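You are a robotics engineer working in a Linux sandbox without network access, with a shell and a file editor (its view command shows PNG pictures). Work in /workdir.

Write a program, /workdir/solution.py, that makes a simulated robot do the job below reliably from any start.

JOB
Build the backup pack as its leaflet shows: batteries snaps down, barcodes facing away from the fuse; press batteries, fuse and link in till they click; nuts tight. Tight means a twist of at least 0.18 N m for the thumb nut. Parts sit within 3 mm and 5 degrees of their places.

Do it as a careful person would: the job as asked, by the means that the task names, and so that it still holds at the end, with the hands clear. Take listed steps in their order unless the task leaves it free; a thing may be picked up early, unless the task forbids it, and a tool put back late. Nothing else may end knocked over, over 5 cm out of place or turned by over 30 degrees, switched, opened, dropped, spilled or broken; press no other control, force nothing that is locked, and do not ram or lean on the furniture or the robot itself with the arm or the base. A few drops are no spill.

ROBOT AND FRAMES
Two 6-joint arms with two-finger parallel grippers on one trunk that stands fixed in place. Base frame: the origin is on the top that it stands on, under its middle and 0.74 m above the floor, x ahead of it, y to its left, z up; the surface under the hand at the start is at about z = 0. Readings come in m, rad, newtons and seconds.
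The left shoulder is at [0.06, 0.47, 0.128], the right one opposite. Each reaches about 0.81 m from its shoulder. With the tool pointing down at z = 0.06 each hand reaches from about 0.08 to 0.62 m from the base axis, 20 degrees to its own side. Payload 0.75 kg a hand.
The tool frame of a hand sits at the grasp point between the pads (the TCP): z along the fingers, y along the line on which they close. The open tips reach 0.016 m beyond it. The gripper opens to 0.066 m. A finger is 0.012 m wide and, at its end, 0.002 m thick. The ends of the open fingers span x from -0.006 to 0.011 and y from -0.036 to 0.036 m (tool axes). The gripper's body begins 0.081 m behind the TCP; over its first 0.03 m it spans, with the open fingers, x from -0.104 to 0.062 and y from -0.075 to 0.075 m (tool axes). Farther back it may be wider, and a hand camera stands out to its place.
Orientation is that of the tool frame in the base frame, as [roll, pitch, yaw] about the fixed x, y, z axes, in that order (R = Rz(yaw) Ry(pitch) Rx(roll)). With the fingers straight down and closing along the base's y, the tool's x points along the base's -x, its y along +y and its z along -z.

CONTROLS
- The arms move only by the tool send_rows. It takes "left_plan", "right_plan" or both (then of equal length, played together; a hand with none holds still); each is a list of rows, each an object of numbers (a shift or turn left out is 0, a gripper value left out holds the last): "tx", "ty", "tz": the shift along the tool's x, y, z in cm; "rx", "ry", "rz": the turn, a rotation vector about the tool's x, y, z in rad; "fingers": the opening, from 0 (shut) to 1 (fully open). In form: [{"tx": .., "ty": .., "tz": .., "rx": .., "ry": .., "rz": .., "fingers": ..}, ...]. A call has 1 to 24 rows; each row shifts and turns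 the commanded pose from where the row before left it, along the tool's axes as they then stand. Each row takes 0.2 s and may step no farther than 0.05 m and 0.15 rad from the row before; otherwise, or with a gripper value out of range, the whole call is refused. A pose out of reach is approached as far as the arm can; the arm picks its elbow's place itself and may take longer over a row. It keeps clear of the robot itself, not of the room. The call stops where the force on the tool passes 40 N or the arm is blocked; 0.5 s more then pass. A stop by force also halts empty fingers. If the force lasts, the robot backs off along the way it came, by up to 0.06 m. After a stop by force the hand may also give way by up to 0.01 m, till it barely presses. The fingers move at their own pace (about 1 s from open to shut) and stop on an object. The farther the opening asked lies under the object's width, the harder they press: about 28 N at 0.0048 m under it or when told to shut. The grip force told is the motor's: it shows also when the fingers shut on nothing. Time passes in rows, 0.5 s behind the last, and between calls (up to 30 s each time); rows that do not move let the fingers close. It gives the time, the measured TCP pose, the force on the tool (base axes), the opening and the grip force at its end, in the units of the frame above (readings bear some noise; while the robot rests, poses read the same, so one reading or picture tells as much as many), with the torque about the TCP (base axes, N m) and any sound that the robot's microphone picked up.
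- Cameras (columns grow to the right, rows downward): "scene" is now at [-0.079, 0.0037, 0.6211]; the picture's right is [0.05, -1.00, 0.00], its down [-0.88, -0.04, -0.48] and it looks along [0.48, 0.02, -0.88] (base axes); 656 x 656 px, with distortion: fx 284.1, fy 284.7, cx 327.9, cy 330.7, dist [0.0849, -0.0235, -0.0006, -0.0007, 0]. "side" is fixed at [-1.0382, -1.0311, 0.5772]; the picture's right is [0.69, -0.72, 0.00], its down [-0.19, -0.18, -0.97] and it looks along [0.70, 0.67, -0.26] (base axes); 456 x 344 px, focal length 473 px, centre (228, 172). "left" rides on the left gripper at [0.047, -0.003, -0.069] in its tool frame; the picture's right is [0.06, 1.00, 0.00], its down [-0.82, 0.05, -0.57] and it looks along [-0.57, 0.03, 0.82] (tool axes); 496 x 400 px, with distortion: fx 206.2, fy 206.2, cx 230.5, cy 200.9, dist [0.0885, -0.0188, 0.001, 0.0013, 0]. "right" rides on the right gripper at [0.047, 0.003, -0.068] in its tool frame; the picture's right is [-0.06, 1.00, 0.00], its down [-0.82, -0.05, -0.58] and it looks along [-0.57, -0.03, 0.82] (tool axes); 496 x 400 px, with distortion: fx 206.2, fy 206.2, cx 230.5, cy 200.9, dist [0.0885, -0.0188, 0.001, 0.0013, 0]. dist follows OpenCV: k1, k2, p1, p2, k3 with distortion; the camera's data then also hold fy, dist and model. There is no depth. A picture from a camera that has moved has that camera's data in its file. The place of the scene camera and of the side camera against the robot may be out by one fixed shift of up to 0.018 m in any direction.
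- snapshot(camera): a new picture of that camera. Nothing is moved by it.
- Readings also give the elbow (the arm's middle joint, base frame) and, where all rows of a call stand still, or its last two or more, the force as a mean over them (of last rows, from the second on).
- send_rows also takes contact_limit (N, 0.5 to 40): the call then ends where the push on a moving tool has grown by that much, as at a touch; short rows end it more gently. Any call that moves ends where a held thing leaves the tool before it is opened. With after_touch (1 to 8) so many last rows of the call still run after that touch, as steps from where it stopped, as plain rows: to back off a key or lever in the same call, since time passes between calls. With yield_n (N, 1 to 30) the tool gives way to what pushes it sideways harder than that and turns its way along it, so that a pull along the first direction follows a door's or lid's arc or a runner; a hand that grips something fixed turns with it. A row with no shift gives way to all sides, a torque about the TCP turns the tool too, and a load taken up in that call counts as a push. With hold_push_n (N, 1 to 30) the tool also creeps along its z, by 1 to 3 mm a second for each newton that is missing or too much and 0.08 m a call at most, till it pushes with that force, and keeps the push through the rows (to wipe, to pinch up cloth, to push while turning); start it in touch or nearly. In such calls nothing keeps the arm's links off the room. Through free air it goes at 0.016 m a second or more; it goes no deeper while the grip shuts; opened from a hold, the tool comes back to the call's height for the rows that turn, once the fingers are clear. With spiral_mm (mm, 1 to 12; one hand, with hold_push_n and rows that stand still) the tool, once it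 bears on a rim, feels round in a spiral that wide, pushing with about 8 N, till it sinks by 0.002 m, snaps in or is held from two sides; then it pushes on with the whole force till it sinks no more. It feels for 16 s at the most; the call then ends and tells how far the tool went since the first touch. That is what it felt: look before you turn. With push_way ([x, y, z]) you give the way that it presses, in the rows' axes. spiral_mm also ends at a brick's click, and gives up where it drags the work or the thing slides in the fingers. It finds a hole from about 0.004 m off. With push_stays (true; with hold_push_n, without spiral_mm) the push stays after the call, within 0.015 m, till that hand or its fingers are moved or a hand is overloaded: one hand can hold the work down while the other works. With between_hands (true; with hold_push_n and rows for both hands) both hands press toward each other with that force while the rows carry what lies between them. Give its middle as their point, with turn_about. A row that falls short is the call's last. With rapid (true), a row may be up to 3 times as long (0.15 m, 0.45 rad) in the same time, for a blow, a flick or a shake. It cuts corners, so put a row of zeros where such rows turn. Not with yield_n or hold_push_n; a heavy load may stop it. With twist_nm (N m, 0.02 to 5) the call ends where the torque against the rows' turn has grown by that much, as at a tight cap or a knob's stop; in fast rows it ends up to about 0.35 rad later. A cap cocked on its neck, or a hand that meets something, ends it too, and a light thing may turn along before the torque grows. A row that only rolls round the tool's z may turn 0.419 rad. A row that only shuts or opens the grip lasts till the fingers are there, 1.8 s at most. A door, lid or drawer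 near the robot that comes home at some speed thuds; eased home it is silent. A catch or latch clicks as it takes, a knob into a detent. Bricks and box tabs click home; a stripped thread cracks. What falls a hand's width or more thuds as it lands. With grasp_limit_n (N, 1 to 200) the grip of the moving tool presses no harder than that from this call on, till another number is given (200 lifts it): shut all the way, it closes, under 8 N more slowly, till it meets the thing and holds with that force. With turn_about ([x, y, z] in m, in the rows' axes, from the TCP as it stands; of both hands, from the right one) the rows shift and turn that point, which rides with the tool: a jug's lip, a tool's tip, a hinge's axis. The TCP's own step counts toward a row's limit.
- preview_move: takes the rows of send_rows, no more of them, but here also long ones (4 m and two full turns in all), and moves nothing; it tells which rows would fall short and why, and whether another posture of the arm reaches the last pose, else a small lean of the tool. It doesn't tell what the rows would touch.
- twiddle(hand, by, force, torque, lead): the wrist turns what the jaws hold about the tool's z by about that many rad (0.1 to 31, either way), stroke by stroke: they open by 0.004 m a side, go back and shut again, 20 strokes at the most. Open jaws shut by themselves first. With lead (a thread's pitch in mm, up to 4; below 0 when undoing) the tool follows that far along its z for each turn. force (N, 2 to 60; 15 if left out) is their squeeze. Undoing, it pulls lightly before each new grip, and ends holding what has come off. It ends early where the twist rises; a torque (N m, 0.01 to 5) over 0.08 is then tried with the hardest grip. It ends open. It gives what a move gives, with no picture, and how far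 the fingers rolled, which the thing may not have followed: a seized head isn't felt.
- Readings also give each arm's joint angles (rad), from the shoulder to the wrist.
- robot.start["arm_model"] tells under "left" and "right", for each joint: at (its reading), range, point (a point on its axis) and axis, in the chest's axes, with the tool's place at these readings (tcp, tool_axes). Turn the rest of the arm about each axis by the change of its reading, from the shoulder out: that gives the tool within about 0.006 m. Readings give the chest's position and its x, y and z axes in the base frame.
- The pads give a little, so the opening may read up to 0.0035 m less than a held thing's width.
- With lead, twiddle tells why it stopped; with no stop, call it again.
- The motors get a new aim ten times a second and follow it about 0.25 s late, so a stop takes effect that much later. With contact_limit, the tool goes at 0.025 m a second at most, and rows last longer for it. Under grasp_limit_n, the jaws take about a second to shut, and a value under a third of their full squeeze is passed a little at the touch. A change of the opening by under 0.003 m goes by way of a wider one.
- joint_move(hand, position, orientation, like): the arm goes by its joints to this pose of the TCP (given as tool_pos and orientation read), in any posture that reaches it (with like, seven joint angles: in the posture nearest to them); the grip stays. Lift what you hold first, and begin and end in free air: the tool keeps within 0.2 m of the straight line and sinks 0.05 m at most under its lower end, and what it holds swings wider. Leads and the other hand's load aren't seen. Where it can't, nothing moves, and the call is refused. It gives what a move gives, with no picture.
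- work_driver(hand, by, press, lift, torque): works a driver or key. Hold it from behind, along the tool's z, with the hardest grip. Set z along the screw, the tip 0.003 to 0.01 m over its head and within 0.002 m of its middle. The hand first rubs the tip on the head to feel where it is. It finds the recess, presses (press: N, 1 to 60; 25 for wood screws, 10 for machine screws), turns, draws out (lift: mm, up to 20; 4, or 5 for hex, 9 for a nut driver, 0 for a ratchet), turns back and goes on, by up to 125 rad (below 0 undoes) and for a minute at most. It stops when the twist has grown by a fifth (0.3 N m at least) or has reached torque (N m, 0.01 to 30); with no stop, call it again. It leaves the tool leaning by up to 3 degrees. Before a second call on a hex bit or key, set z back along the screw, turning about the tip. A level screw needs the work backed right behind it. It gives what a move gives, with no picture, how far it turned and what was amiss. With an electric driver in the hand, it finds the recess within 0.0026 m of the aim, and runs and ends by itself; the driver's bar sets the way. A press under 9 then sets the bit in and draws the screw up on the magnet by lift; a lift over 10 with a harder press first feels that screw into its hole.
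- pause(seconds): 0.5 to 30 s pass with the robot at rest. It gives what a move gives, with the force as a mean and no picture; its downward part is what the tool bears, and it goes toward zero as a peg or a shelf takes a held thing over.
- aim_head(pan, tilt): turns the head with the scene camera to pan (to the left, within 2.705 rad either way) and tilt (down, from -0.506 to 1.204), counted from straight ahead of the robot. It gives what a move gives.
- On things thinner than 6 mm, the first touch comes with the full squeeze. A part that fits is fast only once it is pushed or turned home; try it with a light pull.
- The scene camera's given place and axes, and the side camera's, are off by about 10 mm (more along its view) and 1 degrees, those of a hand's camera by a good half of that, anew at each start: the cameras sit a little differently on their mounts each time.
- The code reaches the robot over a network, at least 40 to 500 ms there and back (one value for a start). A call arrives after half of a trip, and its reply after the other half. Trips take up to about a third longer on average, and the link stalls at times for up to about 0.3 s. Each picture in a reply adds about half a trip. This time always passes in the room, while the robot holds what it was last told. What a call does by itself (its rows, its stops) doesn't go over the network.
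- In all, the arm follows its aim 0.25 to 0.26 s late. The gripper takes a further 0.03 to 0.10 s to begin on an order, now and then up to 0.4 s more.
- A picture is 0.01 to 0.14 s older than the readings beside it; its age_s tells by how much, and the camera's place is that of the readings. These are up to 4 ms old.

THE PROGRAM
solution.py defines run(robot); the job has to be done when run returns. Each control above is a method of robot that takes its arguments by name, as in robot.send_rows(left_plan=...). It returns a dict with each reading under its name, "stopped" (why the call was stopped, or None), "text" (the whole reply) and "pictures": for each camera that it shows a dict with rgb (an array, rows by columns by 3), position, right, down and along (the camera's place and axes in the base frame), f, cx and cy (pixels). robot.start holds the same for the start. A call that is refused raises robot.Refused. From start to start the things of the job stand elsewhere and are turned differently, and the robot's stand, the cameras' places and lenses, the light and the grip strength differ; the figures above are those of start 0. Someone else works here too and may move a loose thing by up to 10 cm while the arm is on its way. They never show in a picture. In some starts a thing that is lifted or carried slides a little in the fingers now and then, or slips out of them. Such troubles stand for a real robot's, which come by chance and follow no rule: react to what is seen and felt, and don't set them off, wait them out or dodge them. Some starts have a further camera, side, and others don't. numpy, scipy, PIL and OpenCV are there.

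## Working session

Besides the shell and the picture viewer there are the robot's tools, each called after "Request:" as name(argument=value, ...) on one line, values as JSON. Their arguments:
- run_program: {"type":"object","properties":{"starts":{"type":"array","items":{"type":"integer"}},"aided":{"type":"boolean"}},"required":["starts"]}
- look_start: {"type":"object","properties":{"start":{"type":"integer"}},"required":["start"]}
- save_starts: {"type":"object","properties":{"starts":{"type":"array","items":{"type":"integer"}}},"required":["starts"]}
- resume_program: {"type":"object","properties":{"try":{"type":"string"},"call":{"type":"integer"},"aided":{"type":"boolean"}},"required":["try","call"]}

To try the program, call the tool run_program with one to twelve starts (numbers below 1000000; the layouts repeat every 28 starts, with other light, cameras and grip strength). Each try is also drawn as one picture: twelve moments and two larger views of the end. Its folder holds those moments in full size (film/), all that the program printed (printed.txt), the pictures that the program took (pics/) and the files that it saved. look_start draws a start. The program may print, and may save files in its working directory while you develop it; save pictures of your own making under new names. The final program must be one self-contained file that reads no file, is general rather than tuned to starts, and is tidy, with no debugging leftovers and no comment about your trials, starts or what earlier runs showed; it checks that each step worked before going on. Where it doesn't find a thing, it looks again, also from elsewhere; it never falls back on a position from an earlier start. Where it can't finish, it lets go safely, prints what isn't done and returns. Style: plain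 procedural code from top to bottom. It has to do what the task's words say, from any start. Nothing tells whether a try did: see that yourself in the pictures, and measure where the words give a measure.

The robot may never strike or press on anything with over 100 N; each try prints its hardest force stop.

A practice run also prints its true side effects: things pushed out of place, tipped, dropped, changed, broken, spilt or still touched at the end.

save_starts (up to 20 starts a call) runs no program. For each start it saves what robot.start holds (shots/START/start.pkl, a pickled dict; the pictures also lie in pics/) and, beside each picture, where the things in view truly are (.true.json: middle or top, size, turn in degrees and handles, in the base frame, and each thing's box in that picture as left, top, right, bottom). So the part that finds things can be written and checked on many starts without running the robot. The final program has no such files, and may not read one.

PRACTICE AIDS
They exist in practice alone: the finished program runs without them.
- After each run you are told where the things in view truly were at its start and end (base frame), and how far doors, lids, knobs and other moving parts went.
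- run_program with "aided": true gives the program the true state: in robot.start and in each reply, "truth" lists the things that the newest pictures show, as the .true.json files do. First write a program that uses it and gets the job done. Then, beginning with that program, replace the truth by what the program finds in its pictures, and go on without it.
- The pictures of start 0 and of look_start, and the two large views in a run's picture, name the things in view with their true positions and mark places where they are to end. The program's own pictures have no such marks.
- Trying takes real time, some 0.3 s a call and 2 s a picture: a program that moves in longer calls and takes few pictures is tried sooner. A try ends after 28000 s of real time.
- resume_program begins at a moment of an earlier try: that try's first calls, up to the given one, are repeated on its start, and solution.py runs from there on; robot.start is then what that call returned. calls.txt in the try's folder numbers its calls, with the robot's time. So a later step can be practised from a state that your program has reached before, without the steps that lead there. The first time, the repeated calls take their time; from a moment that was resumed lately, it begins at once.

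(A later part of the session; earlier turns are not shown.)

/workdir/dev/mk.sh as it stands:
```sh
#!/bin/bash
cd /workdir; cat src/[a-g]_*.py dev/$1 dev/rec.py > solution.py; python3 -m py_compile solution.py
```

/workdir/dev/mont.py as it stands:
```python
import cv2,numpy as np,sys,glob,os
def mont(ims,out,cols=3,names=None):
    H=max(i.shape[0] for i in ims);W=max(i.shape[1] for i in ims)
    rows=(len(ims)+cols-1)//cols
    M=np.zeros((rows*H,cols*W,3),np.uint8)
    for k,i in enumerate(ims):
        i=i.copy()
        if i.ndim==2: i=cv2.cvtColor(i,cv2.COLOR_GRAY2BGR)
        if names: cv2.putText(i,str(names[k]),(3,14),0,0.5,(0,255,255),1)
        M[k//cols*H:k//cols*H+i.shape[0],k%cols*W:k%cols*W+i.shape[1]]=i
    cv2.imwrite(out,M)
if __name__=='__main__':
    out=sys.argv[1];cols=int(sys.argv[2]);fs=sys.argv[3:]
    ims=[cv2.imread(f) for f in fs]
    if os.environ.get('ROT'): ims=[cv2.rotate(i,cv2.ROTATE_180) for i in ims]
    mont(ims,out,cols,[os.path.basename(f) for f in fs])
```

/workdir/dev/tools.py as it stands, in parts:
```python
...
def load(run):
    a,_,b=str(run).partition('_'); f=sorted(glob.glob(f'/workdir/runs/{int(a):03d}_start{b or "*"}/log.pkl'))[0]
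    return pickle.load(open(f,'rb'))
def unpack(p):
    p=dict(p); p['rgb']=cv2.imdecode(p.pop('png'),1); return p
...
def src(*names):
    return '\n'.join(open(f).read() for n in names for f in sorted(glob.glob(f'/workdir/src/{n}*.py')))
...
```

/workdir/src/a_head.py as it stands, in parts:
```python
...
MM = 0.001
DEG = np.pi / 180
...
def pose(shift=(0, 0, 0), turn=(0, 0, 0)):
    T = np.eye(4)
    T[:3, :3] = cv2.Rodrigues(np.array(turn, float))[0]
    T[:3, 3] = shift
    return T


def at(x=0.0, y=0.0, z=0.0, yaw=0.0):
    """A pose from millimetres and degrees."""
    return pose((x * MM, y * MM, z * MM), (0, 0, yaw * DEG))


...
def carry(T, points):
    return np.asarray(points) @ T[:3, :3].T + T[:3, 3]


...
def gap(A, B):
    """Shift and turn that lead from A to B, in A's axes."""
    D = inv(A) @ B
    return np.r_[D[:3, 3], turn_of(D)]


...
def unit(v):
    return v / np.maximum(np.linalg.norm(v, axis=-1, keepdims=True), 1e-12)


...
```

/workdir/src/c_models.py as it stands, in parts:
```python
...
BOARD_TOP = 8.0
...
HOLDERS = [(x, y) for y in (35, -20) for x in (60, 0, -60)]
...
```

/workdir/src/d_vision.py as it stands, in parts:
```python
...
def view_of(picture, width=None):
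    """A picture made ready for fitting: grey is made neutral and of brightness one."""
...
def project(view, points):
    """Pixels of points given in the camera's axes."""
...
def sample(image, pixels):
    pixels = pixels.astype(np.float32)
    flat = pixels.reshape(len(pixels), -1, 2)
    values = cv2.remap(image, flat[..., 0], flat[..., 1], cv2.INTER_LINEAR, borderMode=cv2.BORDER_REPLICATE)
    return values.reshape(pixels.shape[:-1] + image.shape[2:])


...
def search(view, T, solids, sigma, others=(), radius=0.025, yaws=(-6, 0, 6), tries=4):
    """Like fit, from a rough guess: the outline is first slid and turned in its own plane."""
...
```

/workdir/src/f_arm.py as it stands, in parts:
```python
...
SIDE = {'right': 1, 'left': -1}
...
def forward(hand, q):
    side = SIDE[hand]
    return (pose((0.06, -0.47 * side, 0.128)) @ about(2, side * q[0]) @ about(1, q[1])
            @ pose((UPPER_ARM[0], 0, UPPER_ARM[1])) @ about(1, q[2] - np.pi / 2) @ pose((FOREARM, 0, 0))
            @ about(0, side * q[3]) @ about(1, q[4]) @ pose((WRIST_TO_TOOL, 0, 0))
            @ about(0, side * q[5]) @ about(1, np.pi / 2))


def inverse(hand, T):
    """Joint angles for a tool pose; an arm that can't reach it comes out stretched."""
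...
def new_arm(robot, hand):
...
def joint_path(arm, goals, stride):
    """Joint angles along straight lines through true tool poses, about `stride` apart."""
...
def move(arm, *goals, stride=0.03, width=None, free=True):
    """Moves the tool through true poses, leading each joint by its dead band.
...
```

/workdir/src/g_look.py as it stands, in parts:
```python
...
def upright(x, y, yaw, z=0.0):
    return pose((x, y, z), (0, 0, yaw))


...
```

```bash
cd /workdir && python3 - <<'EOF'
import json,glob
out=[]
for s in range(28):
    T={}
    for f in glob.glob(f'shots/{s}/pics/*.true.json'):
        for t in json.load(open(f))['things']: T.setdefault(t['name'],t)
    g=lambda n:(T[n]['centre'][0],T[n]['centre'][1],T[n]['yaw']) if n in T else None
    p=g('clamp plate')
    out.append((g('backup pack base'),g('battery board'),g('clamp board'),g('backup pack leaflet'),p)); print(s,*out[-1])
json.dump(out,open('tmp/layouts.json','w'))
EOF
```

```text
0 (0.157, 0.02, -89.0) None (0.134, -0.236, -88.0) (0.366, -0.003, -91.0) (0.167, -0.235, -88.0)
1 (0.184, -0.003, -77.0) None (0.143, -0.246, -81.0) (0.402, 0.011, -89.0) (0.176, -0.241, -81.0)
2 (0.185, 0.026, -80.0) None (0.116, -0.246, -94.0) (0.401, -0.002, -92.0) (0.149, -0.248, -94.0)
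3 (0.162, 0.003, -70.0) (0.16, 0.29, -90.0) (0.148, -0.246, -89.0) (0.394, 0.002, -88.0) (0.181, -0.246, -89.0)
4 (0.172, 0.007, -78.0) (0.161, 0.286, -88.0) (0.146, -0.233, -93.0) (0.39, 0.035, -88.0) (0.179, -0.235, -93.0)
5 (0.159, -0.006, -73.0) (0.158, 0.289, -86.0) None (0.389, 0.022, -86.0) (0.185, -0.252, -95.0)
6 (0.167, -0.007, -96.0) (0.16, 0.29, -90.0) (0.16, -0.25, -90.0) (0.389, 0.02, -93.0) (0.193, -0.25, -90.0)
7 (0.15, -0.015, -91.0) (0.156, 0.299, -94.0) (0.121, -0.249, -93.0) (0.395, 0.125, -91.0) (0.154, -0.251, -93.0)
8 (0.201, -0.003, -93.0) None (0.132, -0.248, -70.0) (0.402, 0.021, -90.0) (0.163, -0.237, -70.0)
9 (0.167, 0.014, -105.0) (0.16, 0.29, -90.0) (0.15, -0.252, -72.0) (0.396, 0.024, -88.0) (0.181, -0.242, -72.0)
10 (0.184, 0.016, -98.0) None (0.161, -0.241, -92.0) (0.395, 0.034, -91.0) (0.194, -0.241, -92.0)
11 (0.165, 0.055, -93.0) (0.155, 0.303, -85.0) None None (0.172, -0.235, -90.0)
12 (0.171, 0.019, -89.0) (0.156, 0.305, -89.0) None None (0.154, -0.23, -86.0)
13 (0.143, 0.021, -89.0) (0.16, 0.29, -90.0) None (0.395, 0.111, -92.0) (0.161, -0.251, -101.0)
14 (0.142, -0.005, -94.0) None (0.139, -0.249, -93.0) (0.368, 0.001, -84.0) (0.172, -0.251, -93.0)
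15 (0.153, 0.016, -103.0) (0.16, 0.29, -90.0) None None (0.137, -0.243, -93.0)
16 (0.15, -0.013, -87.0) None (0.148, -0.256, -69.0) (0.389, -0.057, -96.0) (0.178, -0.244, -69.0)
17 (0.175, 0.001, -84.0) (0.156, 0.289, -94.0) (0.161, -0.238, -86.0) (0.389, 0.024, -93.0) (0.194, -0.235, -86.0)
18 (0.176, 0.039, -93.0) (0.158, 0.302, -93.0) None None (0.192, -0.223, -86.0)
19 (0.204, -0.025, -89.0) (0.158, 0.3, -86.0) (0.161, -0.251, -93.0) (0.401, 0.03, -89.0) (0.194, -0.253, -93.0)
20 (0.15, 0.049, -98.0) (0.157, 0.308, -92.0) None None (0.167, -0.241, -88.0)
21 (0.165, 0.004, -68.0) (0.16, 0.29, -90.0) (0.16, -0.235, -90.0) (0.4, -0.011, -92.0) (0.193, -0.235, -90.0)
22 (0.146, 0.025, -89.0) (0.16, 0.29, -90.0) (0.132, -0.244, -62.0) (0.388, -0.05, -84.0) (0.161, -0.229, -62.0)
23 (0.153, 0.023, -77.0) None (0.131, -0.236, -97.0) (0.374, -0.028, -87.0) (0.164, -0.239, -97.0)
24 (0.166, -0.022, -89.0) (0.16, 0.29, -90.0) (0.156, -0.249, -91.0) (0.364, -0.059, -90.0) (0.189, -0.25, -91.0)
25 (0.16, 0.014, -96.0) (0.161, 0.301, -88.0) (0.165, -0.25, -81.0) None (0.197, -0.244, -81.0)
26 (0.163, 0.036, -94.0) (0.157, 0.301, -85.0) None None (0.145, -0.237, -92.0)
27 (0.174, -0.008, -78.0) (0.162, 0.283, -91.0) (0.125, -0.247, -90.0) (0.402, 0.127, -89.0) (0.158, -0.247, -90.0)
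```

```bash
cd /workdir && cat > dev/x5.py <<EOF

LAY=$(python3 -c "import json;print(json.load(open('tmp/layouts.json')))")
EOF
cat >> dev/x5.py <<'EOF'
HAND = np.array([[0, -1, 0, 0], [-1, 0, 0, 0.0025], [0, 0, -1, 0], [0, 0, 0, 1.0]])
def run(robot):
    L,R=new_arm(robot,'left'),new_arm(robot,'right')
    move(R,upright(0.28,-0.3,-90*DEG,0.2)@HAND)
    def test(arm,T,tag):
        a=dict(arm); path=joint_path(a,[T],0.3)
        path=path[len(path)//2:][::3]+path[-1:]
        rows=[]; A=arm['aim']
        for q in path:
            B=forward(arm['hand'],q); s=gap(A,B); A=B
            rows.append(dict(zip(('tx', 'ty', 'tz', 'rx', 'ry', 'rz'), (s * [100, 100, 100, 1, 1, 1]).tolist())))
        r=robot._r.preview_move(**{arm['hand']+'_plan':rows})
        q=inverse(arm['hand'],T); far=np.linalg.norm(T[:3,3]-0.1997*T[:3,2]-(0.06,-0.47*SIDE[arm['hand']],0.128))
        if 'short' in r['text'] or far>0.585 or tag.endswith('!'): print(tag,T[:3,3],'far %.3f'%far,r['text'][:200].replace('\n',' '))
    for s in (0,7,11,13,14,15,16,19,20,21,22,24,26):
        b,_,_,_,p=LAY[s]
        B=upright(b[0]-0.005,b[1],b[2]*DEG); P=upright(p[0]-0.005,p[1],p[2]*DEG)@at(0,-32.7)
        for x in(44,0,-44): test(L,B@at(x,41,68,180)@HAND,f'{s} turned {x}')
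        test(L,B@at(44,41,110,180)@HAND,f'{s} turned high'+'!'*(s==0))
        test(L,B@at(0,-1,68,180)@HAND,f'{s} turned front')
        test(L,B@at(44,-1,110)@HAND,f'{s} front')
        test(L,B@at(4,-37,42)@HAND,f'{s} L over'); test(R,B@at(4,-37,42)@HAND,f'{s} R over')
        test(R,B@at(0,20,130)@HAND,f'{s} plate')
        test(R,B@at(-40,-49,55)@HAND,f'{s} fuse'); test(R,B@at(-40,-49,80)@HAND,f'{s} fuse high'); test(R,B@at(40,-49,55)@HAND,f'{s} link')
        test(R,P@at(77,-32,28)@HAND,f'{s} nut'); test(R,P@at(30,-32,28,30)@HAND,f'{s} nut2+');test(R,P@at(30,-32,28,-30)@HAND,f'{s} nut2-'); test(R,P@at(-70,-32,41)@HAND,f'{s} fusepick')
EOF
bash dev/mk.sh x5.py
```

```text
(no output)
```

Request:
run_program(starts=[4], aided=true)

```text
start 4: the program ran to its end; ended at 20 s after 209 calls; force stops 0; side effects: none; picture: runs/009_start4/film.png
truly, at the start (base frame, m): backup pack base middle [0.172, 0.007, 0.043], turned -78.0 degrees; clamp plate middle [0.179, -0.235, 0.028], turned -93.0 degrees; backup battery middle [0.194, 0.347, 0.032], turned -88.0 degrees; backup battery middle [0.196, 0.287, 0.032], turned 92.0 degrees; backup battery middle [0.198, 0.227, 0.032], turned -88.0 degrees; backup battery middle [0.139, 0.345, 0.032], turned 92.0 degrees; backup battery middle [0.141, 0.285, 0.032], turned -88.0 degrees; backup battery middle [0.143, 0.225, 0.032], turned -88.0 degrees; thumb nut middle [0.112, -0.262, 0.016], turned 87.0 degrees; thumb nut middle [0.11, -0.309, 0.016], turned 87.0 degrees; fuse carrier middle [0.117, -0.162, 0.025], turned -93.0 degrees; link plug middle [0.114, -0.214, 0.027], turned 87.0 degrees; backup pack leaflet middle [0.39, 0.035, 0.133], turned -88.0 degrees; clamp board middle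 [0.146, -0.233, 0.009], turned -93.0 degrees; battery board middle [0.161, 0.286, 0.011], turned -88.0 degrees; vacuum head leaflet middle [0.621, 0.02, 0.133], turned -90.0 degrees
truly, at the end (base frame, m): backup pack base middle [0.172, 0.007, 0.043], turned -78.0 degrees; clamp plate middle [0.179, -0.235, 0.028], turned -93.0 degrees; backup battery middle [0.194, 0.347, 0.032], turned -88.0 degrees; backup battery middle [0.196, 0.287, 0.032], turned 92.0 degrees; backup battery middle [0.198, 0.227, 0.032], turned -88.0 degrees; backup battery middle [0.139, 0.345, 0.032], turned 92.0 degrees; backup battery middle [0.141, 0.285, 0.032], turned -88.0 degrees; backup battery middle [0.143, 0.225, 0.032], turned -88.0 degrees; thumb nut middle [0.112, -0.262, 0.016], turned 87.0 degrees; thumb nut middle [0.11, -0.309, 0.016], turned 87.0 degrees; fuse carrier middle [0.117, -0.162, 0.025], turned -93.0 degrees; link plug middle [0.114, -0.214, 0.027], turned 87.0 degrees; clamp board middle [0.146, -0.233, 0.009], turned -93.0 degrees; teal t-shirt middle [0.365, -0.481, 0.011], its own corners (two of the hem, then the upper outer ends) [[0.485, -0.457, 0.013], [0.483, -0.522, 0.009], [0.397, -0.551, 0.009], [0.398, -0.408, 0.011]], the middle of its top edge [0.49, -0.478, 0.008], 28% lying open; battery board middle [0.161, 0.286, 0.011], turned -88.0 degrees; backup pack leaflet middle [0.39, 0.035, 0.133], turned -88.0 degrees
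r 0.192 right hand would fall short: row 1 (row 1: the arm would meet the robot's body; short by 0.003 m and 0.0 rad; another posture of the arm reaches the last pose)
13 nut [ 0.08 -0.31  0.03] far 0.186 right hand would fall short: row 1, 2 (row 1: the arm would meet the robot's body; short by 0.03 m and 0.017 rad; no clear posture reaches the last pose from here; it does with the tool turned by [-0.
14 nut [ 0.1  -0.32  0.03] far 0.181 right hand would fall short: row 1, 2 (row 1: the arm would meet the robot's body; short by 0.039 m and 0.0 rad; no clear posture reaches the last pose from here; it does with the tool turned by [-0.2
15 nut [ 0.07 -0.32  0.03] far 0.183 right hand would fall short: row 1, 2 (row 1: the arm would meet the robot's body; short by 0.042 m and 0.0 rad; no clear posture reaches the last pose from here; it does with the tool turned by [-0.2
16 nut [ 0.14 -0.34  0.03] far 0.185 right hand would fall short: row 2 (row 2: the arm would meet the robot's body; short by 0.018 m and 0.035 rad; no clear posture reaches the last pose from here; it does with the tool turned by [-0.24
19 turned high [ 0.24 -0.07  0.11] far 0.595 every row is in reach
19 front [ 0.2  -0.07  0.11] far 0.586 every row is in reach
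19 nut [ 0.12 -0.33  0.03] far 0.186 right hand would fall short: row 1, 2 (row 1: the arm would meet the robot's body; short by 0.03 m and 0.0 rad; no clear posture reaches the last pose from here; it does with the tool turned by [-0.26
20 fuse high [0.1  0.1  0.08] far 0.587 every row is in reach
20 nut [ 0.1  -0.32  0.03] far 0.185 right hand would fall short: row 1, 2 (row 1: the arm would meet the robot's body; short by 0.03 m and 0.0 rad; no clear posture reaches the last pose from here; it does with the tool turned by [-0.26
22 nut [ 0.14 -0.33  0.03] far 0.191 right hand would fall short: row 2 (row 2: the arm would meet the robot's body; short by 0.005 m and 0.017 rad; no clear posture reaches the last pose from here; it does with the tool turned by [-0.22
24 nut [ 0.12 -0.33  0.03] far 0.185 right hand would fall short: row 1, 2 (row 1: the arm would meet the robot's body; short by 0.03 m and 0.0 rad; no clear posture reaches the last pose from here; it does with the tool turned by [-0.26
26 nut [ 0.08 -0.31  0.03] far 0.188 right hand would fall short: row 1, 2 (row 1: the arm would meet the robot's body; short by 0.031 m and 0.0 rad; no clear posture reaches the last pose from here; it does with the tool turned by [-0.2
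```

```bash
cd /workdir; cut -c1-230 runs/009_start4/printed.txt | head -70
```

```text
0 turned high! [ 0.19 -0.02  0.11] far 0.542 every row is in reach
0 nut [ 0.1  -0.31  0.03] far 0.190 right hand would fall short: row 1, 2 (row 1: the arm would meet the robot's body; short by 0.008 m and 0.0 rad; no clear posture reaches the last pose from here; it does with the tool turned by
7 nut [ 0.08 -0.32  0.03] far 0.178 right hand would fall short: row 1, 2 (row 1: the arm would meet the robot's body; short by 0.044 m and 0.017 rad; no clear posture reaches the last pose from here; it does with the tool turned 
11 fuse high [0.12 0.1  0.08] far 0.590 every row is in reach
11 nut [ 0.1  -0.31  0.03] far 0.192 right hand would fall short: row 1 (row 1: the arm would meet the robot's body; short by 0.003 m and 0.0 rad; another posture of the arm reaches the last pose)
13 nut [ 0.08 -0.31  0.03] far 0.186 right hand would fall short: row 1, 2 (row 1: the arm would meet the robot's body; short by 0.03 m and 0.017 rad; no clear posture reaches the last pose from here; it does with the tool turned 
14 nut [ 0.1  -0.32  0.03] far 0.181 right hand would fall short: row 1, 2 (row 1: the arm would meet the robot's body; short by 0.039 m and 0.0 rad; no clear posture reaches the last pose from here; it does with the tool turned b
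15 nut [ 0.07 -0.32  0.03] far 0.183 right hand would fall short: row 1, 2 (row 1: the arm would meet the robot's body; short by 0.042 m and 0.0 rad; no clear posture reaches the last pose from here; it does with the tool turned b
16 nut [ 0.14 -0.34  0.03] far 0.185 right hand would fall short: row 2 (row 2: the arm would meet the robot's body; short by 0.018 m and 0.035 rad; no clear posture reaches the last pose from here; it does with the tool turned by
19 turned high [ 0.24 -0.07  0.11] far 0.595 every row is in reach
19 front [ 0.2  -0.07  0.11] far 0.586 every row is in reach
19 nut [ 0.12 -0.33  0.03] far 0.186 right hand would fall short: row 1, 2 (row 1: the arm would meet the robot's body; short by 0.03 m and 0.0 rad; no clear posture reaches the last pose from here; it does with the tool turned by
20 fuse high [0.1  0.1  0.08] far 0.587 every row is in reach
20 nut [ 0.1  -0.32  0.03] far 0.185 right hand would fall short: row 1, 2 (row 1: the arm would meet the robot's body; short by 0.03 m and 0.0 rad; no clear posture reaches the last pose from here; it does with the tool turned by
22 nut [ 0.14 -0.33  0.03] far 0.191 right hand would fall short: row 2 (row 2: the arm would meet the robot's body; short by 0.005 m and 0.017 rad; no clear posture reaches the last pose from here; it does with the tool turned by
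24 nut [ 0.12 -0.33  0.03] far 0.185 right hand would fall short: row 1, 2 (row 1: the arm would meet the robot's body; short by 0.03 m and 0.0 rad; no clear posture reaches the last pose from here; it does with the tool turned by
26 nut [ 0.08 -0.31  0.03] far 0.188 right hand would fall short: row 1, 2 (row 1: the arm would meet the robot's body; short by 0.031 m and 0.0 rad; no clear posture reaches the last pose from here; it does with the tool turned b
```

```bash
cd /workdir && grep "15 nut" runs/009_start4/printed.txt; cat > dev/x5.py <<'EOF'

HAND = np.array([[0, -1, 0, 0], [-1, 0, 0, 0.0025], [0, 0, -1, 0], [0, 0, 0, 1.0]])
def run(robot):
    L,R=new_arm(robot,'left'),new_arm(robot,'right')
    move(R,upright(0.25,-0.25,-90*DEG,0.1)@HAND)
    move(L,upright(0.25,0.25,-90*DEG,0.15)@HAND)
    def test(arm,T,show=False):
        a=dict(arm); path=joint_path(a,[T],0.3)
        path=path[len(path)//2:][::6]+path[-1:]
        rows=[]; A=arm['aim']
        for q in path:
            B=forward(arm['hand'],q); s=gap(A,B); A=B
            rows.append(dict(zip(('tx', 'ty', 'tz', 'rx', 'ry', 'rz'), (s * [100, 100, 100, 1, 1, 1]).tolist())))
        r=robot._r.preview_move(**{arm['hand']+'_plan':rows})
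        if show: print(r['text'])
        t=r['text']
        return '.' if 'short' not in t else ('o' if str(len(rows)) not in t.split('(')[0] else 'X')
    test(R,upright(0.07,-0.32,-90*DEG,0.028)@HAND,True)
    yaws=range(-120,121,20); print(list(yaws))
    for arm,pts in((R,[(0.07,-0.32,0.027),(0.07,-0.33,0.027),(0.1,-0.335,0.027),(0.14,-0.35,0.027),(0.07,-0.28,0.027)]),(L,[(0.13,0.37,0.054),(0.125,0.38,0.054),(0.185,0.38,0.054)])):
        for x,y,z in pts:
            print(arm['hand'],x,y,''.join(test(arm,upright(x,y,(-90+a)*DEG,z)@HAND) for a in yaws))
    for x,y,z in[(0.07,-0.33,0.027),(0.1,-0.335,0.027)]:
        print('lean about tool x',x,y,[''.join(test(R,upright(x,y,(-90+yaw)*DEG,z)@HAND@pose(turn=(a*DEG,0,0))) for a in range(-20,21,5)) for yaw in(0,)])
        print('lean about tool y',x,y,[''.join(test(R,upright(x,y,(-90+yaw)*DEG,z)@HAND@pose(turn=(0,a*DEG,0))) for a in range(-20,21,10)) for yaw in(-90,-45,0,45,90)])
EOF
bash dev/mk.sh x5.py
```

```text
15 nut [ 0.07 -0.32  0.03] far 0.183 right hand would fall short: row 1, 2 (row 1: the arm would meet the robot's body; short by 0.042 m and 0.0 rad; no clear posture reaches the last pose from here; it does with the tool turned by [-0.2
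```

Request:
run_program(starts=[4], aided=true)

```text
start 4: the program ran to its end; ended at 19 s after 175 calls; force stops 0; side effects: none; picture: runs/010_start4/film.png
truly, at the start (base frame, m): backup pack base middle [0.172, 0.007, 0.043], turned -78.0 degrees; clamp plate middle [0.179, -0.235, 0.028], turned -93.0 degrees; backup battery middle [0.194, 0.347, 0.032], turned -88.0 degrees; backup battery middle [0.196, 0.287, 0.032], turned 92.0 degrees; backup battery middle [0.198, 0.227, 0.032], turned -88.0 degrees; backup battery middle [0.139, 0.345, 0.032], turned 92.0 degrees; backup battery middle [0.141, 0.285, 0.032], turned -88.0 degrees; backup battery middle [0.143, 0.225, 0.032], turned -88.0 degrees; thumb nut middle [0.112, -0.262, 0.016], turned 87.0 degrees; thumb nut middle [0.11, -0.309, 0.016], turned 87.0 degrees; fuse carrier middle [0.117, -0.162, 0.025], turned -93.0 degrees; link plug middle [0.114, -0.214, 0.027], turned 87.0 degrees; backup pack leaflet middle [0.39, 0.035, 0.133], turned -88.0 degrees; clamp board middle [0.146, -0.233, 0.009], turned -93.0 degrees; battery board middle [0.161, 0.286, 0.011], turned -88.0 degrees; vacuum head leaflet middle [0.621, 0.02, 0.133], turned -90.0 degrees
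truly, at the end (base frame, m): backup pack base middle [0.172, 0.007, 0.043], turned -78.0 degrees; clamp plate middle [0.179, -0.235, 0.028], turned -93.0 degrees; backup battery middle [0.194, 0.347, 0.032], turned -88.0 degrees; backup battery middle [0.196, 0.287, 0.032], turned 92.0 degrees; backup battery middle [0.198, 0.227, 0.032], turned -88.0 degrees; backup battery middle [0.139, 0.345, 0.032], turned 92.0 degrees; backup battery middle [0.141, 0.285, 0.032], turned -88.0 degrees; backup battery middle [0.143, 0.225, 0.032], turned -88.0 degrees; thumb nut middle [0.112, -0.262, 0.016], turned 87.0 degrees; thumb nut middle [0.11, -0.309, 0.016], turned 87.0 degrees; fuse carrier middle [0.117, -0.162, 0.025], turned -93.0 degrees; link plug middle [0.114, -0.214, 0.027], turned 87.0 degrees; clamp board middle [0.146, -0.233, 0.009], turned -93.0 degrees; battery board middle [0.161, 0.286, 0.011], turned -88.0 degrees; backup pack leaflet middle [0.39, 0.035, 0.133], turned -88.0 degrees; teal t-shirt middle [0.365, -0.481, 0.011], its own corners (two of the hem, then the upper outer ends) [[0.485, -0.457, 0.013], [0.483, -0.522, 0.009], [0.397, -0.551, 0.009], [0.398, -0.408, 0.011]], the middle of its top edge [0.49, -0.478, 0.008], 28% lying open
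right hand would fall short: row 1, 2 (row 1: the arm would meet the robot's body; short by 0.033 m and 0.0 rad; no clear posture reaches the last pose from here; it does with the tool turned by [-0.524, 0.0, 0.0] rad about the base axes)
[-120, -100, -80, -60, -40, -20, 0, 20, 40, 60, 80, 100, 120]
right 0.07 -0.32 X..XXXXXX...X
right 0.07 -0.33 XXXXXXXXXX..X
right 0.1 -0.335 XXXXXXXXX..XX
right 0.14 -0.35 X.XXXXXXX..XX
right 0.07 -0.28 .............
left 0.13 0.37 XXX.XXXXXXXXX
left 0.125 0.38 XXXXXXXXXXXXX
left 0.185 0.38 XX.....XXXXX.
lean about tool x 0.07 -0.33 ['XXXXXXXXX']
lean about tool y 0.07 -0.33 ['XXXXX', 'XXXXX', 'XXXXX', 'XXXXX', 'XX...']
lean about tool x 0.1 -0.335 ['XXXXXXXXX']
lean about tool y 0.1 -0.335 ['..XXX', 'XXXXX', 'XXXXX', 'XXXX.', 'XX...']
```

```bash
cd /workdir && python3 - <<'EOF'
import json,glob
for s in range(28):
    B=set();N=set()
    for f in glob.glob(f'shots/{s}/pics/*.true.json'):
        for t in json.load(open(f))['things']:
            if t['name']=='backup battery': B.add((t['centre'][0],t['centre'][1],t['yaw']))
            if t['name']=='thumb nut': N.add(tuple(t['centre'][:2]))
    d=lambda p,y:round(((p[0]-0.06)**2+(p[1]-y)**2)**.5,3)
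    print(s,[(p,d(p,.47)) for p in sorted(B,key=lambda p:d(p,.47))[:2]],[(p,d(p,-.47)) for p in sorted(N,key=lambda p:d(p,-.47))[:1]])
EOF
cat > dev/x5.py <<'EOF'

HAND = np.array([[0, -1, 0, 0], [-1, 0, 0, 0.0025], [0, 0, -1, 0], [0, 0, 0, 1.0]])
def run(robot):
    L,R=new_arm(robot,'left'),new_arm(robot,'right')
    move(R,upright(0.25,-0.25,-90*DEG,0.1)@HAND)
    def test(arm,T,show=False):
        s=gap(arm['aim'],T)
        r=robot._r.preview_move(**{arm['hand']+'_plan':[dict(zip(('tx', 'ty', 'tz', 'rx', 'ry', 'rz'), (s * [100, 100, 100, 1, 1, 1]).tolist()))]})
        t=r['text']
        return '.' if 'short' not in t else ('o' if 'another posture' in t else 'X' if 'body' in t else 'r')
    leans=range(-45,46,9); print(list(leans))
    for yaw in(0,-90,90,180):
        move(L,upright(0.22,0.27,(-90+yaw)*DEG,0.17)@HAND)
        for x,y in[(0.141,0.35),(0.131,0.368),(0.125,0.376),(0.185,0.376),(0.125,0.316)]:
            print(yaw,x,y,''.join(test(L,upright(x,y,(-90+yaw)*DEG,0.05)@HAND@pose(turn=(0,a*DEG,0))) for a in leans))
    robot.snapshot(camera='scene')
EOF
bash dev/mk.sh x5.py
```

```text
0 [((0.141, 0.35, 86.0), 0.145), ((0.196, 0.346, -94.0), 0.184)] [((0.105, -0.314), 0.162)]
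1 [((0.14, 0.35, 90.0), 0.144), ((0.195, 0.35, -90.0), 0.181)] [((0.123, -0.327), 0.156)]
2 [((0.141, 0.338, 84.0), 0.155), ((0.196, 0.332, -96.0), 0.194)] [((0.079, -0.32), 0.151)]
3 [((0.14, 0.35, 90.0), 0.144), ((0.195, 0.35, -90.0), 0.181)] [((0.117, -0.323), 0.158)]
4 [((0.139, 0.345, 92.0), 0.148), ((0.194, 0.347, -88.0), 0.182)] [((0.11, -0.309), 0.169)]
5 [((0.135, 0.348, 94.0), 0.143), ((0.189, 0.351, -86.0), 0.176)] [((0.114, -0.323), 0.157)]
6 [((0.14, 0.35, 90.0), 0.144), ((0.195, 0.35, -90.0), 0.181)] [((0.128, -0.327), 0.158)]
7 [((0.141, 0.36, 86.0), 0.137), ((0.196, 0.356, -94.0), 0.177)] [((0.085, -0.324), 0.148)]
8 [((0.132, 0.338, 93.0), 0.15), ((0.187, 0.341, -87.0), 0.181)] [((0.128, -0.332), 0.154)]
9 [((0.14, 0.35, 90.0), 0.144), ((0.195, 0.35, -90.0), 0.181)] [((0.143, -0.335), 0.158)]
10 [((0.14, 0.35, 90.0), 0.144), ((0.195, 0.35, -90.0), 0.181)] [((0.127, -0.317), 0.167)]
11 [((0.129, 0.361, 95.0), 0.129), ((0.184, 0.366, -85.0), 0.162)] [((0.108, -0.313), 0.164)]
12 [((0.136, 0.364, 91.0), 0.13), ((0.191, 0.365, -89.0), 0.168)] [((0.095, -0.312), 0.162)]
13 [((0.14, 0.35, 90.0), 0.144), ((0.195, 0.35, -90.0), 0.181)] [((0.082, -0.314), 0.158)]
14 [((0.14, 0.35, 90.0), 0.144), ((0.195, 0.35, -90.0), 0.181)] [((0.102, -0.324), 0.152)]
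15 [((0.14, 0.35, 90.0), 0.144), ((0.195, 0.35, -90.0), 0.181)] [((0.068, -0.316), 0.154)]
16 [((0.137, 0.345, 93.0), 0.147), ((0.192, 0.348, -87.0), 0.18)] [((0.145, -0.339), 0.156)]
17 [((0.141, 0.35, 86.0), 0.145), ((0.195, 0.346, -94.0), 0.183)] [((0.135, -0.317), 0.17)]
18 [((0.141, 0.363, 87.0), 0.134), ((0.196, 0.36, -93.0), 0.175)] [((0.133, -0.304), 0.181)]
19 [((0.133, 0.358, 94.0), 0.134), ((0.188, 0.363, -86.0), 0.167)] [((0.125, -0.327), 0.157)]
20 [((0.139, 0.368, 88.0), 0.129), ((0.194, 0.366, -92.0), 0.17)] [((0.104, -0.32), 0.156)]
21 [((0.14, 0.35, 90.0), 0.144), ((0.195, 0.35, -90.0), 0.181)] [((0.128, -0.312), 0.172)]
22 [((0.14, 0.35, 90.0), 0.144), ((0.195, 0.35, -90.0), 0.181)] [((0.14, -0.327), 0.164)]
23 [((0.14, 0.35, 90.0), 0.144), ((0.195, 0.35, -90.0), 0.181)] [((0.091, -0.308), 0.165)]
24 [((0.14, 0.35, 90.0), 0.144), ((0.195, 0.35, -90.0), 0.181)] [((0.123, -0.325), 0.158)]
25 [((0.139, 0.36, 92.0), 0.135), ((0.194, 0.362, -88.0), 0.172)] [((0.145, -0.331), 0.163)]
26 [((0.132, 0.359, 95.0), 0.132), ((0.186, 0.364, -85.0), 0.165)] [((0.077, -0.312), 0.159)]
27 [((0.143, 0.343, 89.0), 0.152), ((0.198, 0.343, -91.0), 0.188)] [((0.093, -0.324), 0.15)]
```

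Request:
run_program(starts=[20], aided=true)

```text
start 20: the program ran to its end; ended at 94 s after 228 calls; force stops 0; side effects: none; picture: runs/011_start20/film.png
truly, at the start (base frame, m): backup pack base middle [0.15, 0.049, 0.043], turned -98.0 degrees; clamp plate middle [0.167, -0.241, 0.028], turned -88.0 degrees; backup battery middle [0.194, 0.366, 0.032], turned -92.0 degrees; backup battery middle [0.192, 0.306, 0.032], turned 88.0 degrees; backup battery middle [0.189, 0.246, 0.032], turned -92.0 degrees; backup battery middle [0.139, 0.368, 0.032], turned 88.0 degrees; backup battery middle [0.137, 0.308, 0.032], turned -92.0 degrees; backup battery middle [0.134, 0.248, 0.032], turned -92.0 degrees; thumb nut middle [0.103, -0.273, 0.016], turned 92.0 degrees; thumb nut middle [0.104, -0.32, 0.016], turned 92.0 degrees; fuse carrier middle [0.1, -0.173, 0.025], turned -88.0 degrees; link plug middle [0.101, -0.225, 0.027], turned 92.0 degrees; teal t-shirt middle [0.365, -0.481, 0.011], its own corners (two of the hem, then the upper outer ends) [[0.485, -0.457, 0.013], [0.483, -0.522, 0.009], [0.397, -0.551, 0.009], [0.398, -0.408, 0.011]], the middle of its top edge [0.49, -0.478, 0.008], 28% lying open; yellow t-shirt middle [0.315, 0.519, 0.011], its own corners (two of the hem, then the upper outer ends) [[0.435, 0.543, 0.013], [0.433, 0.478, 0.009], [0.347, 0.449, 0.009], [0.348, 0.592, 0.011]], the middle of its top edge [0.44, 0.522, 0.008], 27% lying open; box leaflet middle [0.621, -0.412, 0.133], turned -90.0 degrees; battery board middle [0.157, 0.308, 0.011], turned -92.0 degrees
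truly, at the end (base frame, m): backup pack base middle [0.15, 0.049, 0.043], turned -98.0 degrees; clamp plate middle [0.167, -0.241, 0.028], turned -88.0 degrees; backup battery middle [0.194, 0.366, 0.032], turned -92.0 degrees; backup battery middle [0.192, 0.306, 0.032], turned 88.0 degrees; backup battery middle [0.189, 0.246, 0.032], turned -92.0 degrees; backup battery middle [0.139, 0.368, 0.032], turned 88.0 degrees; backup battery middle [0.137, 0.308, 0.032], turned -92.0 degrees; backup battery middle [0.134, 0.248, 0.032], turned -92.0 degrees; thumb nut middle [0.103, -0.273, 0.016], turned 92.0 degrees; thumb nut middle [0.104, -0.32, 0.016], turned 92.0 degrees; fuse carrier middle [0.1, -0.173, 0.025], turned -88.0 degrees; link plug middle [0.101, -0.225, 0.027], turned 92.0 degrees; clamp board middle [0.134, -0.242, 0.009], turned -88.0 degrees; battery board middle [0.157, 0.308, 0.011], turned -92.0 degrees; teal t-shirt middle [0.365, -0.481, 0.011], its own corners (two of the hem, then the upper outer ends) [[0.485, -0.457, 0.013], [0.483, -0.522, 0.009], [0.397, -0.551, 0.009], [0.398, -0.408, 0.011]], the middle of its top edge [0.49, -0.478, 0.008], 28% lying open; backup pack leaflet middle [0.369, 0.033, 0.133], turned -93.0 degrees
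[-45, -36, -27, -18, -9, 0, 9, 18, 27, 36, 45]
0 0.141 0.35 XXXXXXXXXXX
0 0.131 0.368 XXXXXXXXXXX
0 0.125 0.376 XXXXXXXXXXX
0 0.185 0.376 XXXX.......
0 0.125 0.316 XXX........
-90 0.141 0.35 XXXX.......
-90 0.131 0.368 XXXXXXXXXXX
-90 0.125 0.376 XXXXXXXXXXX
-90 0.185 0.376 XXXXXXX....
-90 0.125 0.316 XX.........
90 0.141 0.35 ......XXXXX
90 0.131 0.368 XXXXXXXXXXX
90 0.125 0.376 XXXXXXXXXXX
90 0.185 0.376 ...XXXXXXXX
90 0.125 0.316 .......XXXX
180 0.141 0.35 XXXXXXXXXXX
180 0.131 0.368 XXXXXXXXXXX
180 0.125 0.376 XXXXXXXXXXX
180 0.185 0.376 ......XXXXX
180 0.125 0.316 ........XXX
```

View /workdir/runs/011_start20/film.png

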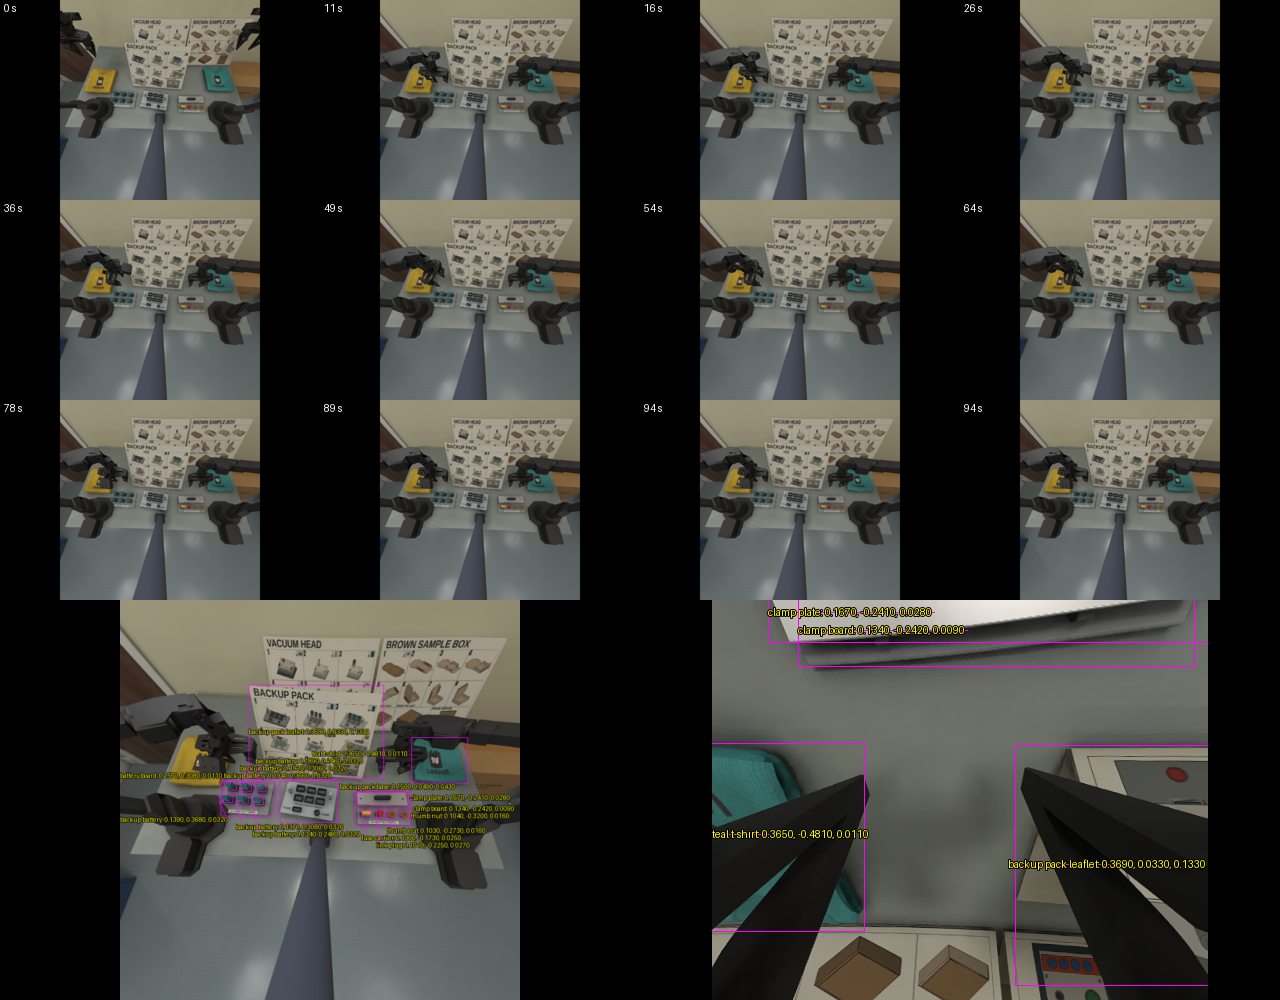

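```bash
cd /workdir; grep -v preview runs/011_start20/calls.txt; ls runs/011_start20/* shots/20/pics
```

```text
1 3.2 s send_rows
2 5.6 s send_rows
58 26.2 s send_rows
114 48.5 s send_rows
115 50.0 s send_rows
171 73.0 s send_rows
172 76.8 s send_rows
228 94.1 s snapshot
runs/011_start20/calls.txt
runs/011_start20/film.png
runs/011_start20/log.pkl
runs/011_start20/printed.txt
runs/011_start20/solution.py

runs/011_start20/film:
00_0s.png
01_11s.png
02_16s.png
03_26s.png
04_36s.png
05_49s.png
06_54s.png
07_64s.png
08_78s.png
09_89s.png
10_94s.png
11_94s.png

runs/011_start20/pics:
000_left.json
000_left.png
000_right.json
000_right.png
000_scene.json
000_scene.png
000_side.json
000_side.png
245_scene.json
245_scene.png

shots/20/pics:
000_left.json
000_left.png
000_left.true.json
000_right.json
000_right.png
000_right.true.json
000_scene.json
000_scene.png
000_scene.true.json
000_side.json
000_side.png
000_side.true.json
```

```bash
cd /workdir && cat > dev/x5.py <<'EOF'

import re
HAND = np.array([[0, -1, 0, 0], [-1, 0, 0, 0.0025], [0, 0, -1, 0], [0, 0, 0, 1.0]])
def run(robot):
    L,R=new_arm(robot,'left'),new_arm(robot,'right')
    def test(arm,T,show=False):
        d=unit(np.array([0.06,-0.47*SIDE[arm['hand']],0])-T[:3,3]*[1,1,0])
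        A,B=pose(-0.05*d)@T,pose(0.04*d)@T
        rows=[dict(zip(('tx', 'ty', 'tz', 'rx', 'ry', 'rz'), (s * [100, 100, 100, 1, 1, 1]).tolist())) for s in(gap(arm['aim'],A),gap(A,B))]
        t=robot._r.preview_move(**{arm['hand']+'_plan':rows})['text']
        if show: print(t)
        if 'short' not in t: return '  >40'
        if 'row 1' in t: return '  bad'
        return '%5.0f'%(40-1000*float(re.search(r'short by ([\d.]+)',t)[1]))
    leans=range(-45,46,15); print(list(leans))
    for yaw,w in((90,0.025),(-90,0.025),(0,0.034),(180,0.034)):
        move(L,upright(0.22,0.27,(-90+yaw)*DEG,0.17)@HAND,width=w)
        for x,y,z in[(0.139,0.368,0.054),(0.139,0.368,0.062),(0.129,0.361,0.054),(0.194,0.366,0.054)]:
            print(yaw,x,y,z,''.join(test(L,upright(x,y,(-90+yaw)*DEG,z)@HAND@pose(turn=(0,a*DEG,0)),a==0 and x==0.129) for a in leans))
    for yaw in(0,45,90,-90,-45):
        move(R,upright(0.22,-0.27,(-90+yaw)*DEG,0.17)@HAND,width=0.036)
        for x,y,z in[(0.068,-0.316,0.0275),(0.093,-0.324,0.0275),(0.145,-0.339,0.0275)]:
            print('R',yaw,x,y,z,''.join(test(R,upright(x,y,(-90+yaw)*DEG,z)@HAND@pose(turn=(0,a*DEG,0))) for a in(-15,0,15)))
EOF
bash dev/mk.sh x5.py
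```

```text
(no output)
```

Request:
run_program(starts=[4], aided=true)

```text
start 4: the program ran to its end; ended at 49 s after 169 calls; force stops 0; side effects: none; picture: runs/012_start4/film.png
truly, at the start (base frame, m): backup pack base middle [0.172, 0.007, 0.043], turned -78.0 degrees; clamp plate middle [0.179, -0.235, 0.028], turned -93.0 degrees; backup battery middle [0.194, 0.347, 0.032], turned -88.0 degrees; backup battery middle [0.196, 0.287, 0.032], turned 92.0 degrees; backup battery middle [0.198, 0.227, 0.032], turned -88.0 degrees; backup battery middle [0.139, 0.345, 0.032], turned 92.0 degrees; backup battery middle [0.141, 0.285, 0.032], turned -88.0 degrees; backup battery middle [0.143, 0.225, 0.032], turned -88.0 degrees; thumb nut middle [0.112, -0.262, 0.016], turned 87.0 degrees; thumb nut middle [0.11, -0.309, 0.016], turned 87.0 degrees; fuse carrier middle [0.117, -0.162, 0.025], turned -93.0 degrees; link plug middle [0.114, -0.214, 0.027], turned 87.0 degrees; backup pack leaflet middle [0.39, 0.035, 0.133], turned -88.0 degrees; clamp board middle [0.146, -0.233, 0.009], turned -93.0 degrees; battery board middle [0.161, 0.286, 0.011], turned -88.0 degrees; vacuum head leaflet middle [0.621, 0.02, 0.133], turned -90.0 degrees
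truly, at the end (base frame, m): backup pack base middle [0.172, 0.007, 0.043], turned -78.0 degrees; clamp plate middle [0.179, -0.235, 0.028], turned -93.0 degrees; backup battery middle [0.194, 0.347, 0.032], turned -88.0 degrees; backup battery middle [0.196, 0.287, 0.032], turned 92.0 degrees; backup battery middle [0.198, 0.227, 0.032], turned -88.0 degrees; backup battery middle [0.139, 0.345, 0.032], turned 92.0 degrees; backup battery middle [0.141, 0.285, 0.032], turned -88.0 degrees; backup battery middle [0.143, 0.225, 0.032], turned -88.0 degrees; thumb nut middle [0.112, -0.262, 0.016], turned 87.0 degrees; thumb nut middle [0.11, -0.309, 0.016], turned 87.0 degrees; fuse carrier middle [0.117, -0.162, 0.025], turned -93.0 degrees; link plug middle [0.114, -0.214, 0.027], turned 87.0 degrees; battery board middle [0.161, 0.286, 0.011], turned -88.0 degrees; clamp board middle [0.146, -0.233, 0.009], turned -93.0 degrees; teal t-shirt middle [0.365, -0.481, 0.011], its own corners (two of the hem, then the upper outer ends) [[0.485, -0.457, 0.013], [0.483, -0.522, 0.009], [0.397, -0.551, 0.009], [0.398, -0.408, 0.011]], the middle of its top edge [0.49, -0.478, 0.008], 28% lying open; backup pack leaflet middle [0.39, 0.035, 0.133], turned -88.0 degrees
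[-45, -30, -15, 0, 15, 30, 45]
90 0.139 0.368 0.054    -4    1   -6  -15  -27  -50  bad
90 0.139 0.368 0.062    -4    1   -3  -11  -20  -33  bad
left hand would fall short: row 2 (row 2: the arm would meet the robot's body; short by 0.049 m and 0.0 rad; no clear posture reaches the last pose from here)
90 0.129 0.361 0.054     0    4    1   -9  -22  bad  bad
90 0.194 0.366 0.054    34   30   25   18    8   -2   -9
-90 0.139 0.368 0.054   bad  -40  -19   -7    1    1   -3
-90 0.139 0.368 0.062   bad  -24  -13   -4    1   -1   -4
left hand would fall short: row 2 (row 2: the arm would meet the robot's body; short by 0.041 m and 0.0 rad; no clear posture reaches the last pose from here)
-90 0.129 0.361 0.054   bad  -34  -12   -1    7    3    0
-90 0.194 0.366 0.054    -8   -2   14   22   27   34   34
0 0.139 0.368 0.054   -45  -40  -29  -22  -16  -11   -8
0 0.139 0.368 0.062   -45  -31  -23  -17  -13   -9   -8
left hand would fall short: row 2 (row 2: the arm would meet the robot's body; short by 0.06 m and 0.0 rad; no clear posture reaches the last pose from here)
0 0.129 0.361 0.054   -36  -34  -27  -20  -16  -11   -8
0 0.194 0.366 0.054   -15   -5   14   23   30   33   32
180 0.139 0.368 0.054   -11  -13  -19  -26  -33  -40  -45
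180 0.139 0.368 0.062    -9  -12  -16  -20  -27  -35  -45
left hand would fall short: row 2 (row 2: the arm would meet the robot's body; short by 0.063 m and 0.0 rad; no clear posture reaches the last pose from here)
180 0.129 0.361 0.054   -11  -13  -19  -23  -29  -33  -35
180 0.194 0.366 0.054    30   33   26   18    7  -24  -39
R 0 0.068 -0.316 0.0275     0    0    2
R 0 0.093 -0.324 0.0275    -6   -2    3
R 0 0.145 -0.339 0.0275    -9   -6    1
R 45 0.068 -0.316 0.0275    -7    8   19
R 45 0.093 -0.324 0.0275   -19    1   12
R 45 0.145 -0.339 0.0275   -18   12   26
R 90 0.068 -0.316 0.0275   -26   19   33
R 90 0.093 -0.324 0.0275   -21   10   25
R 90 0.145 -0.339 0.0275   -18   11   26
R -90 0.068 -0.316 0.0275   bad  bad  -50
R -90 0.093 -0.324 0.0275    20   -4  -51
R -90 0.145 -0.339 0.0275    23    5   -9
R -45 0.068 -0.316 0.0275     2   -6  -12
R -45 0.093 -0.324 0.0275     1   -4  -12
R -45 0.145 -0.339 0.0275    -2   -6   -8
```

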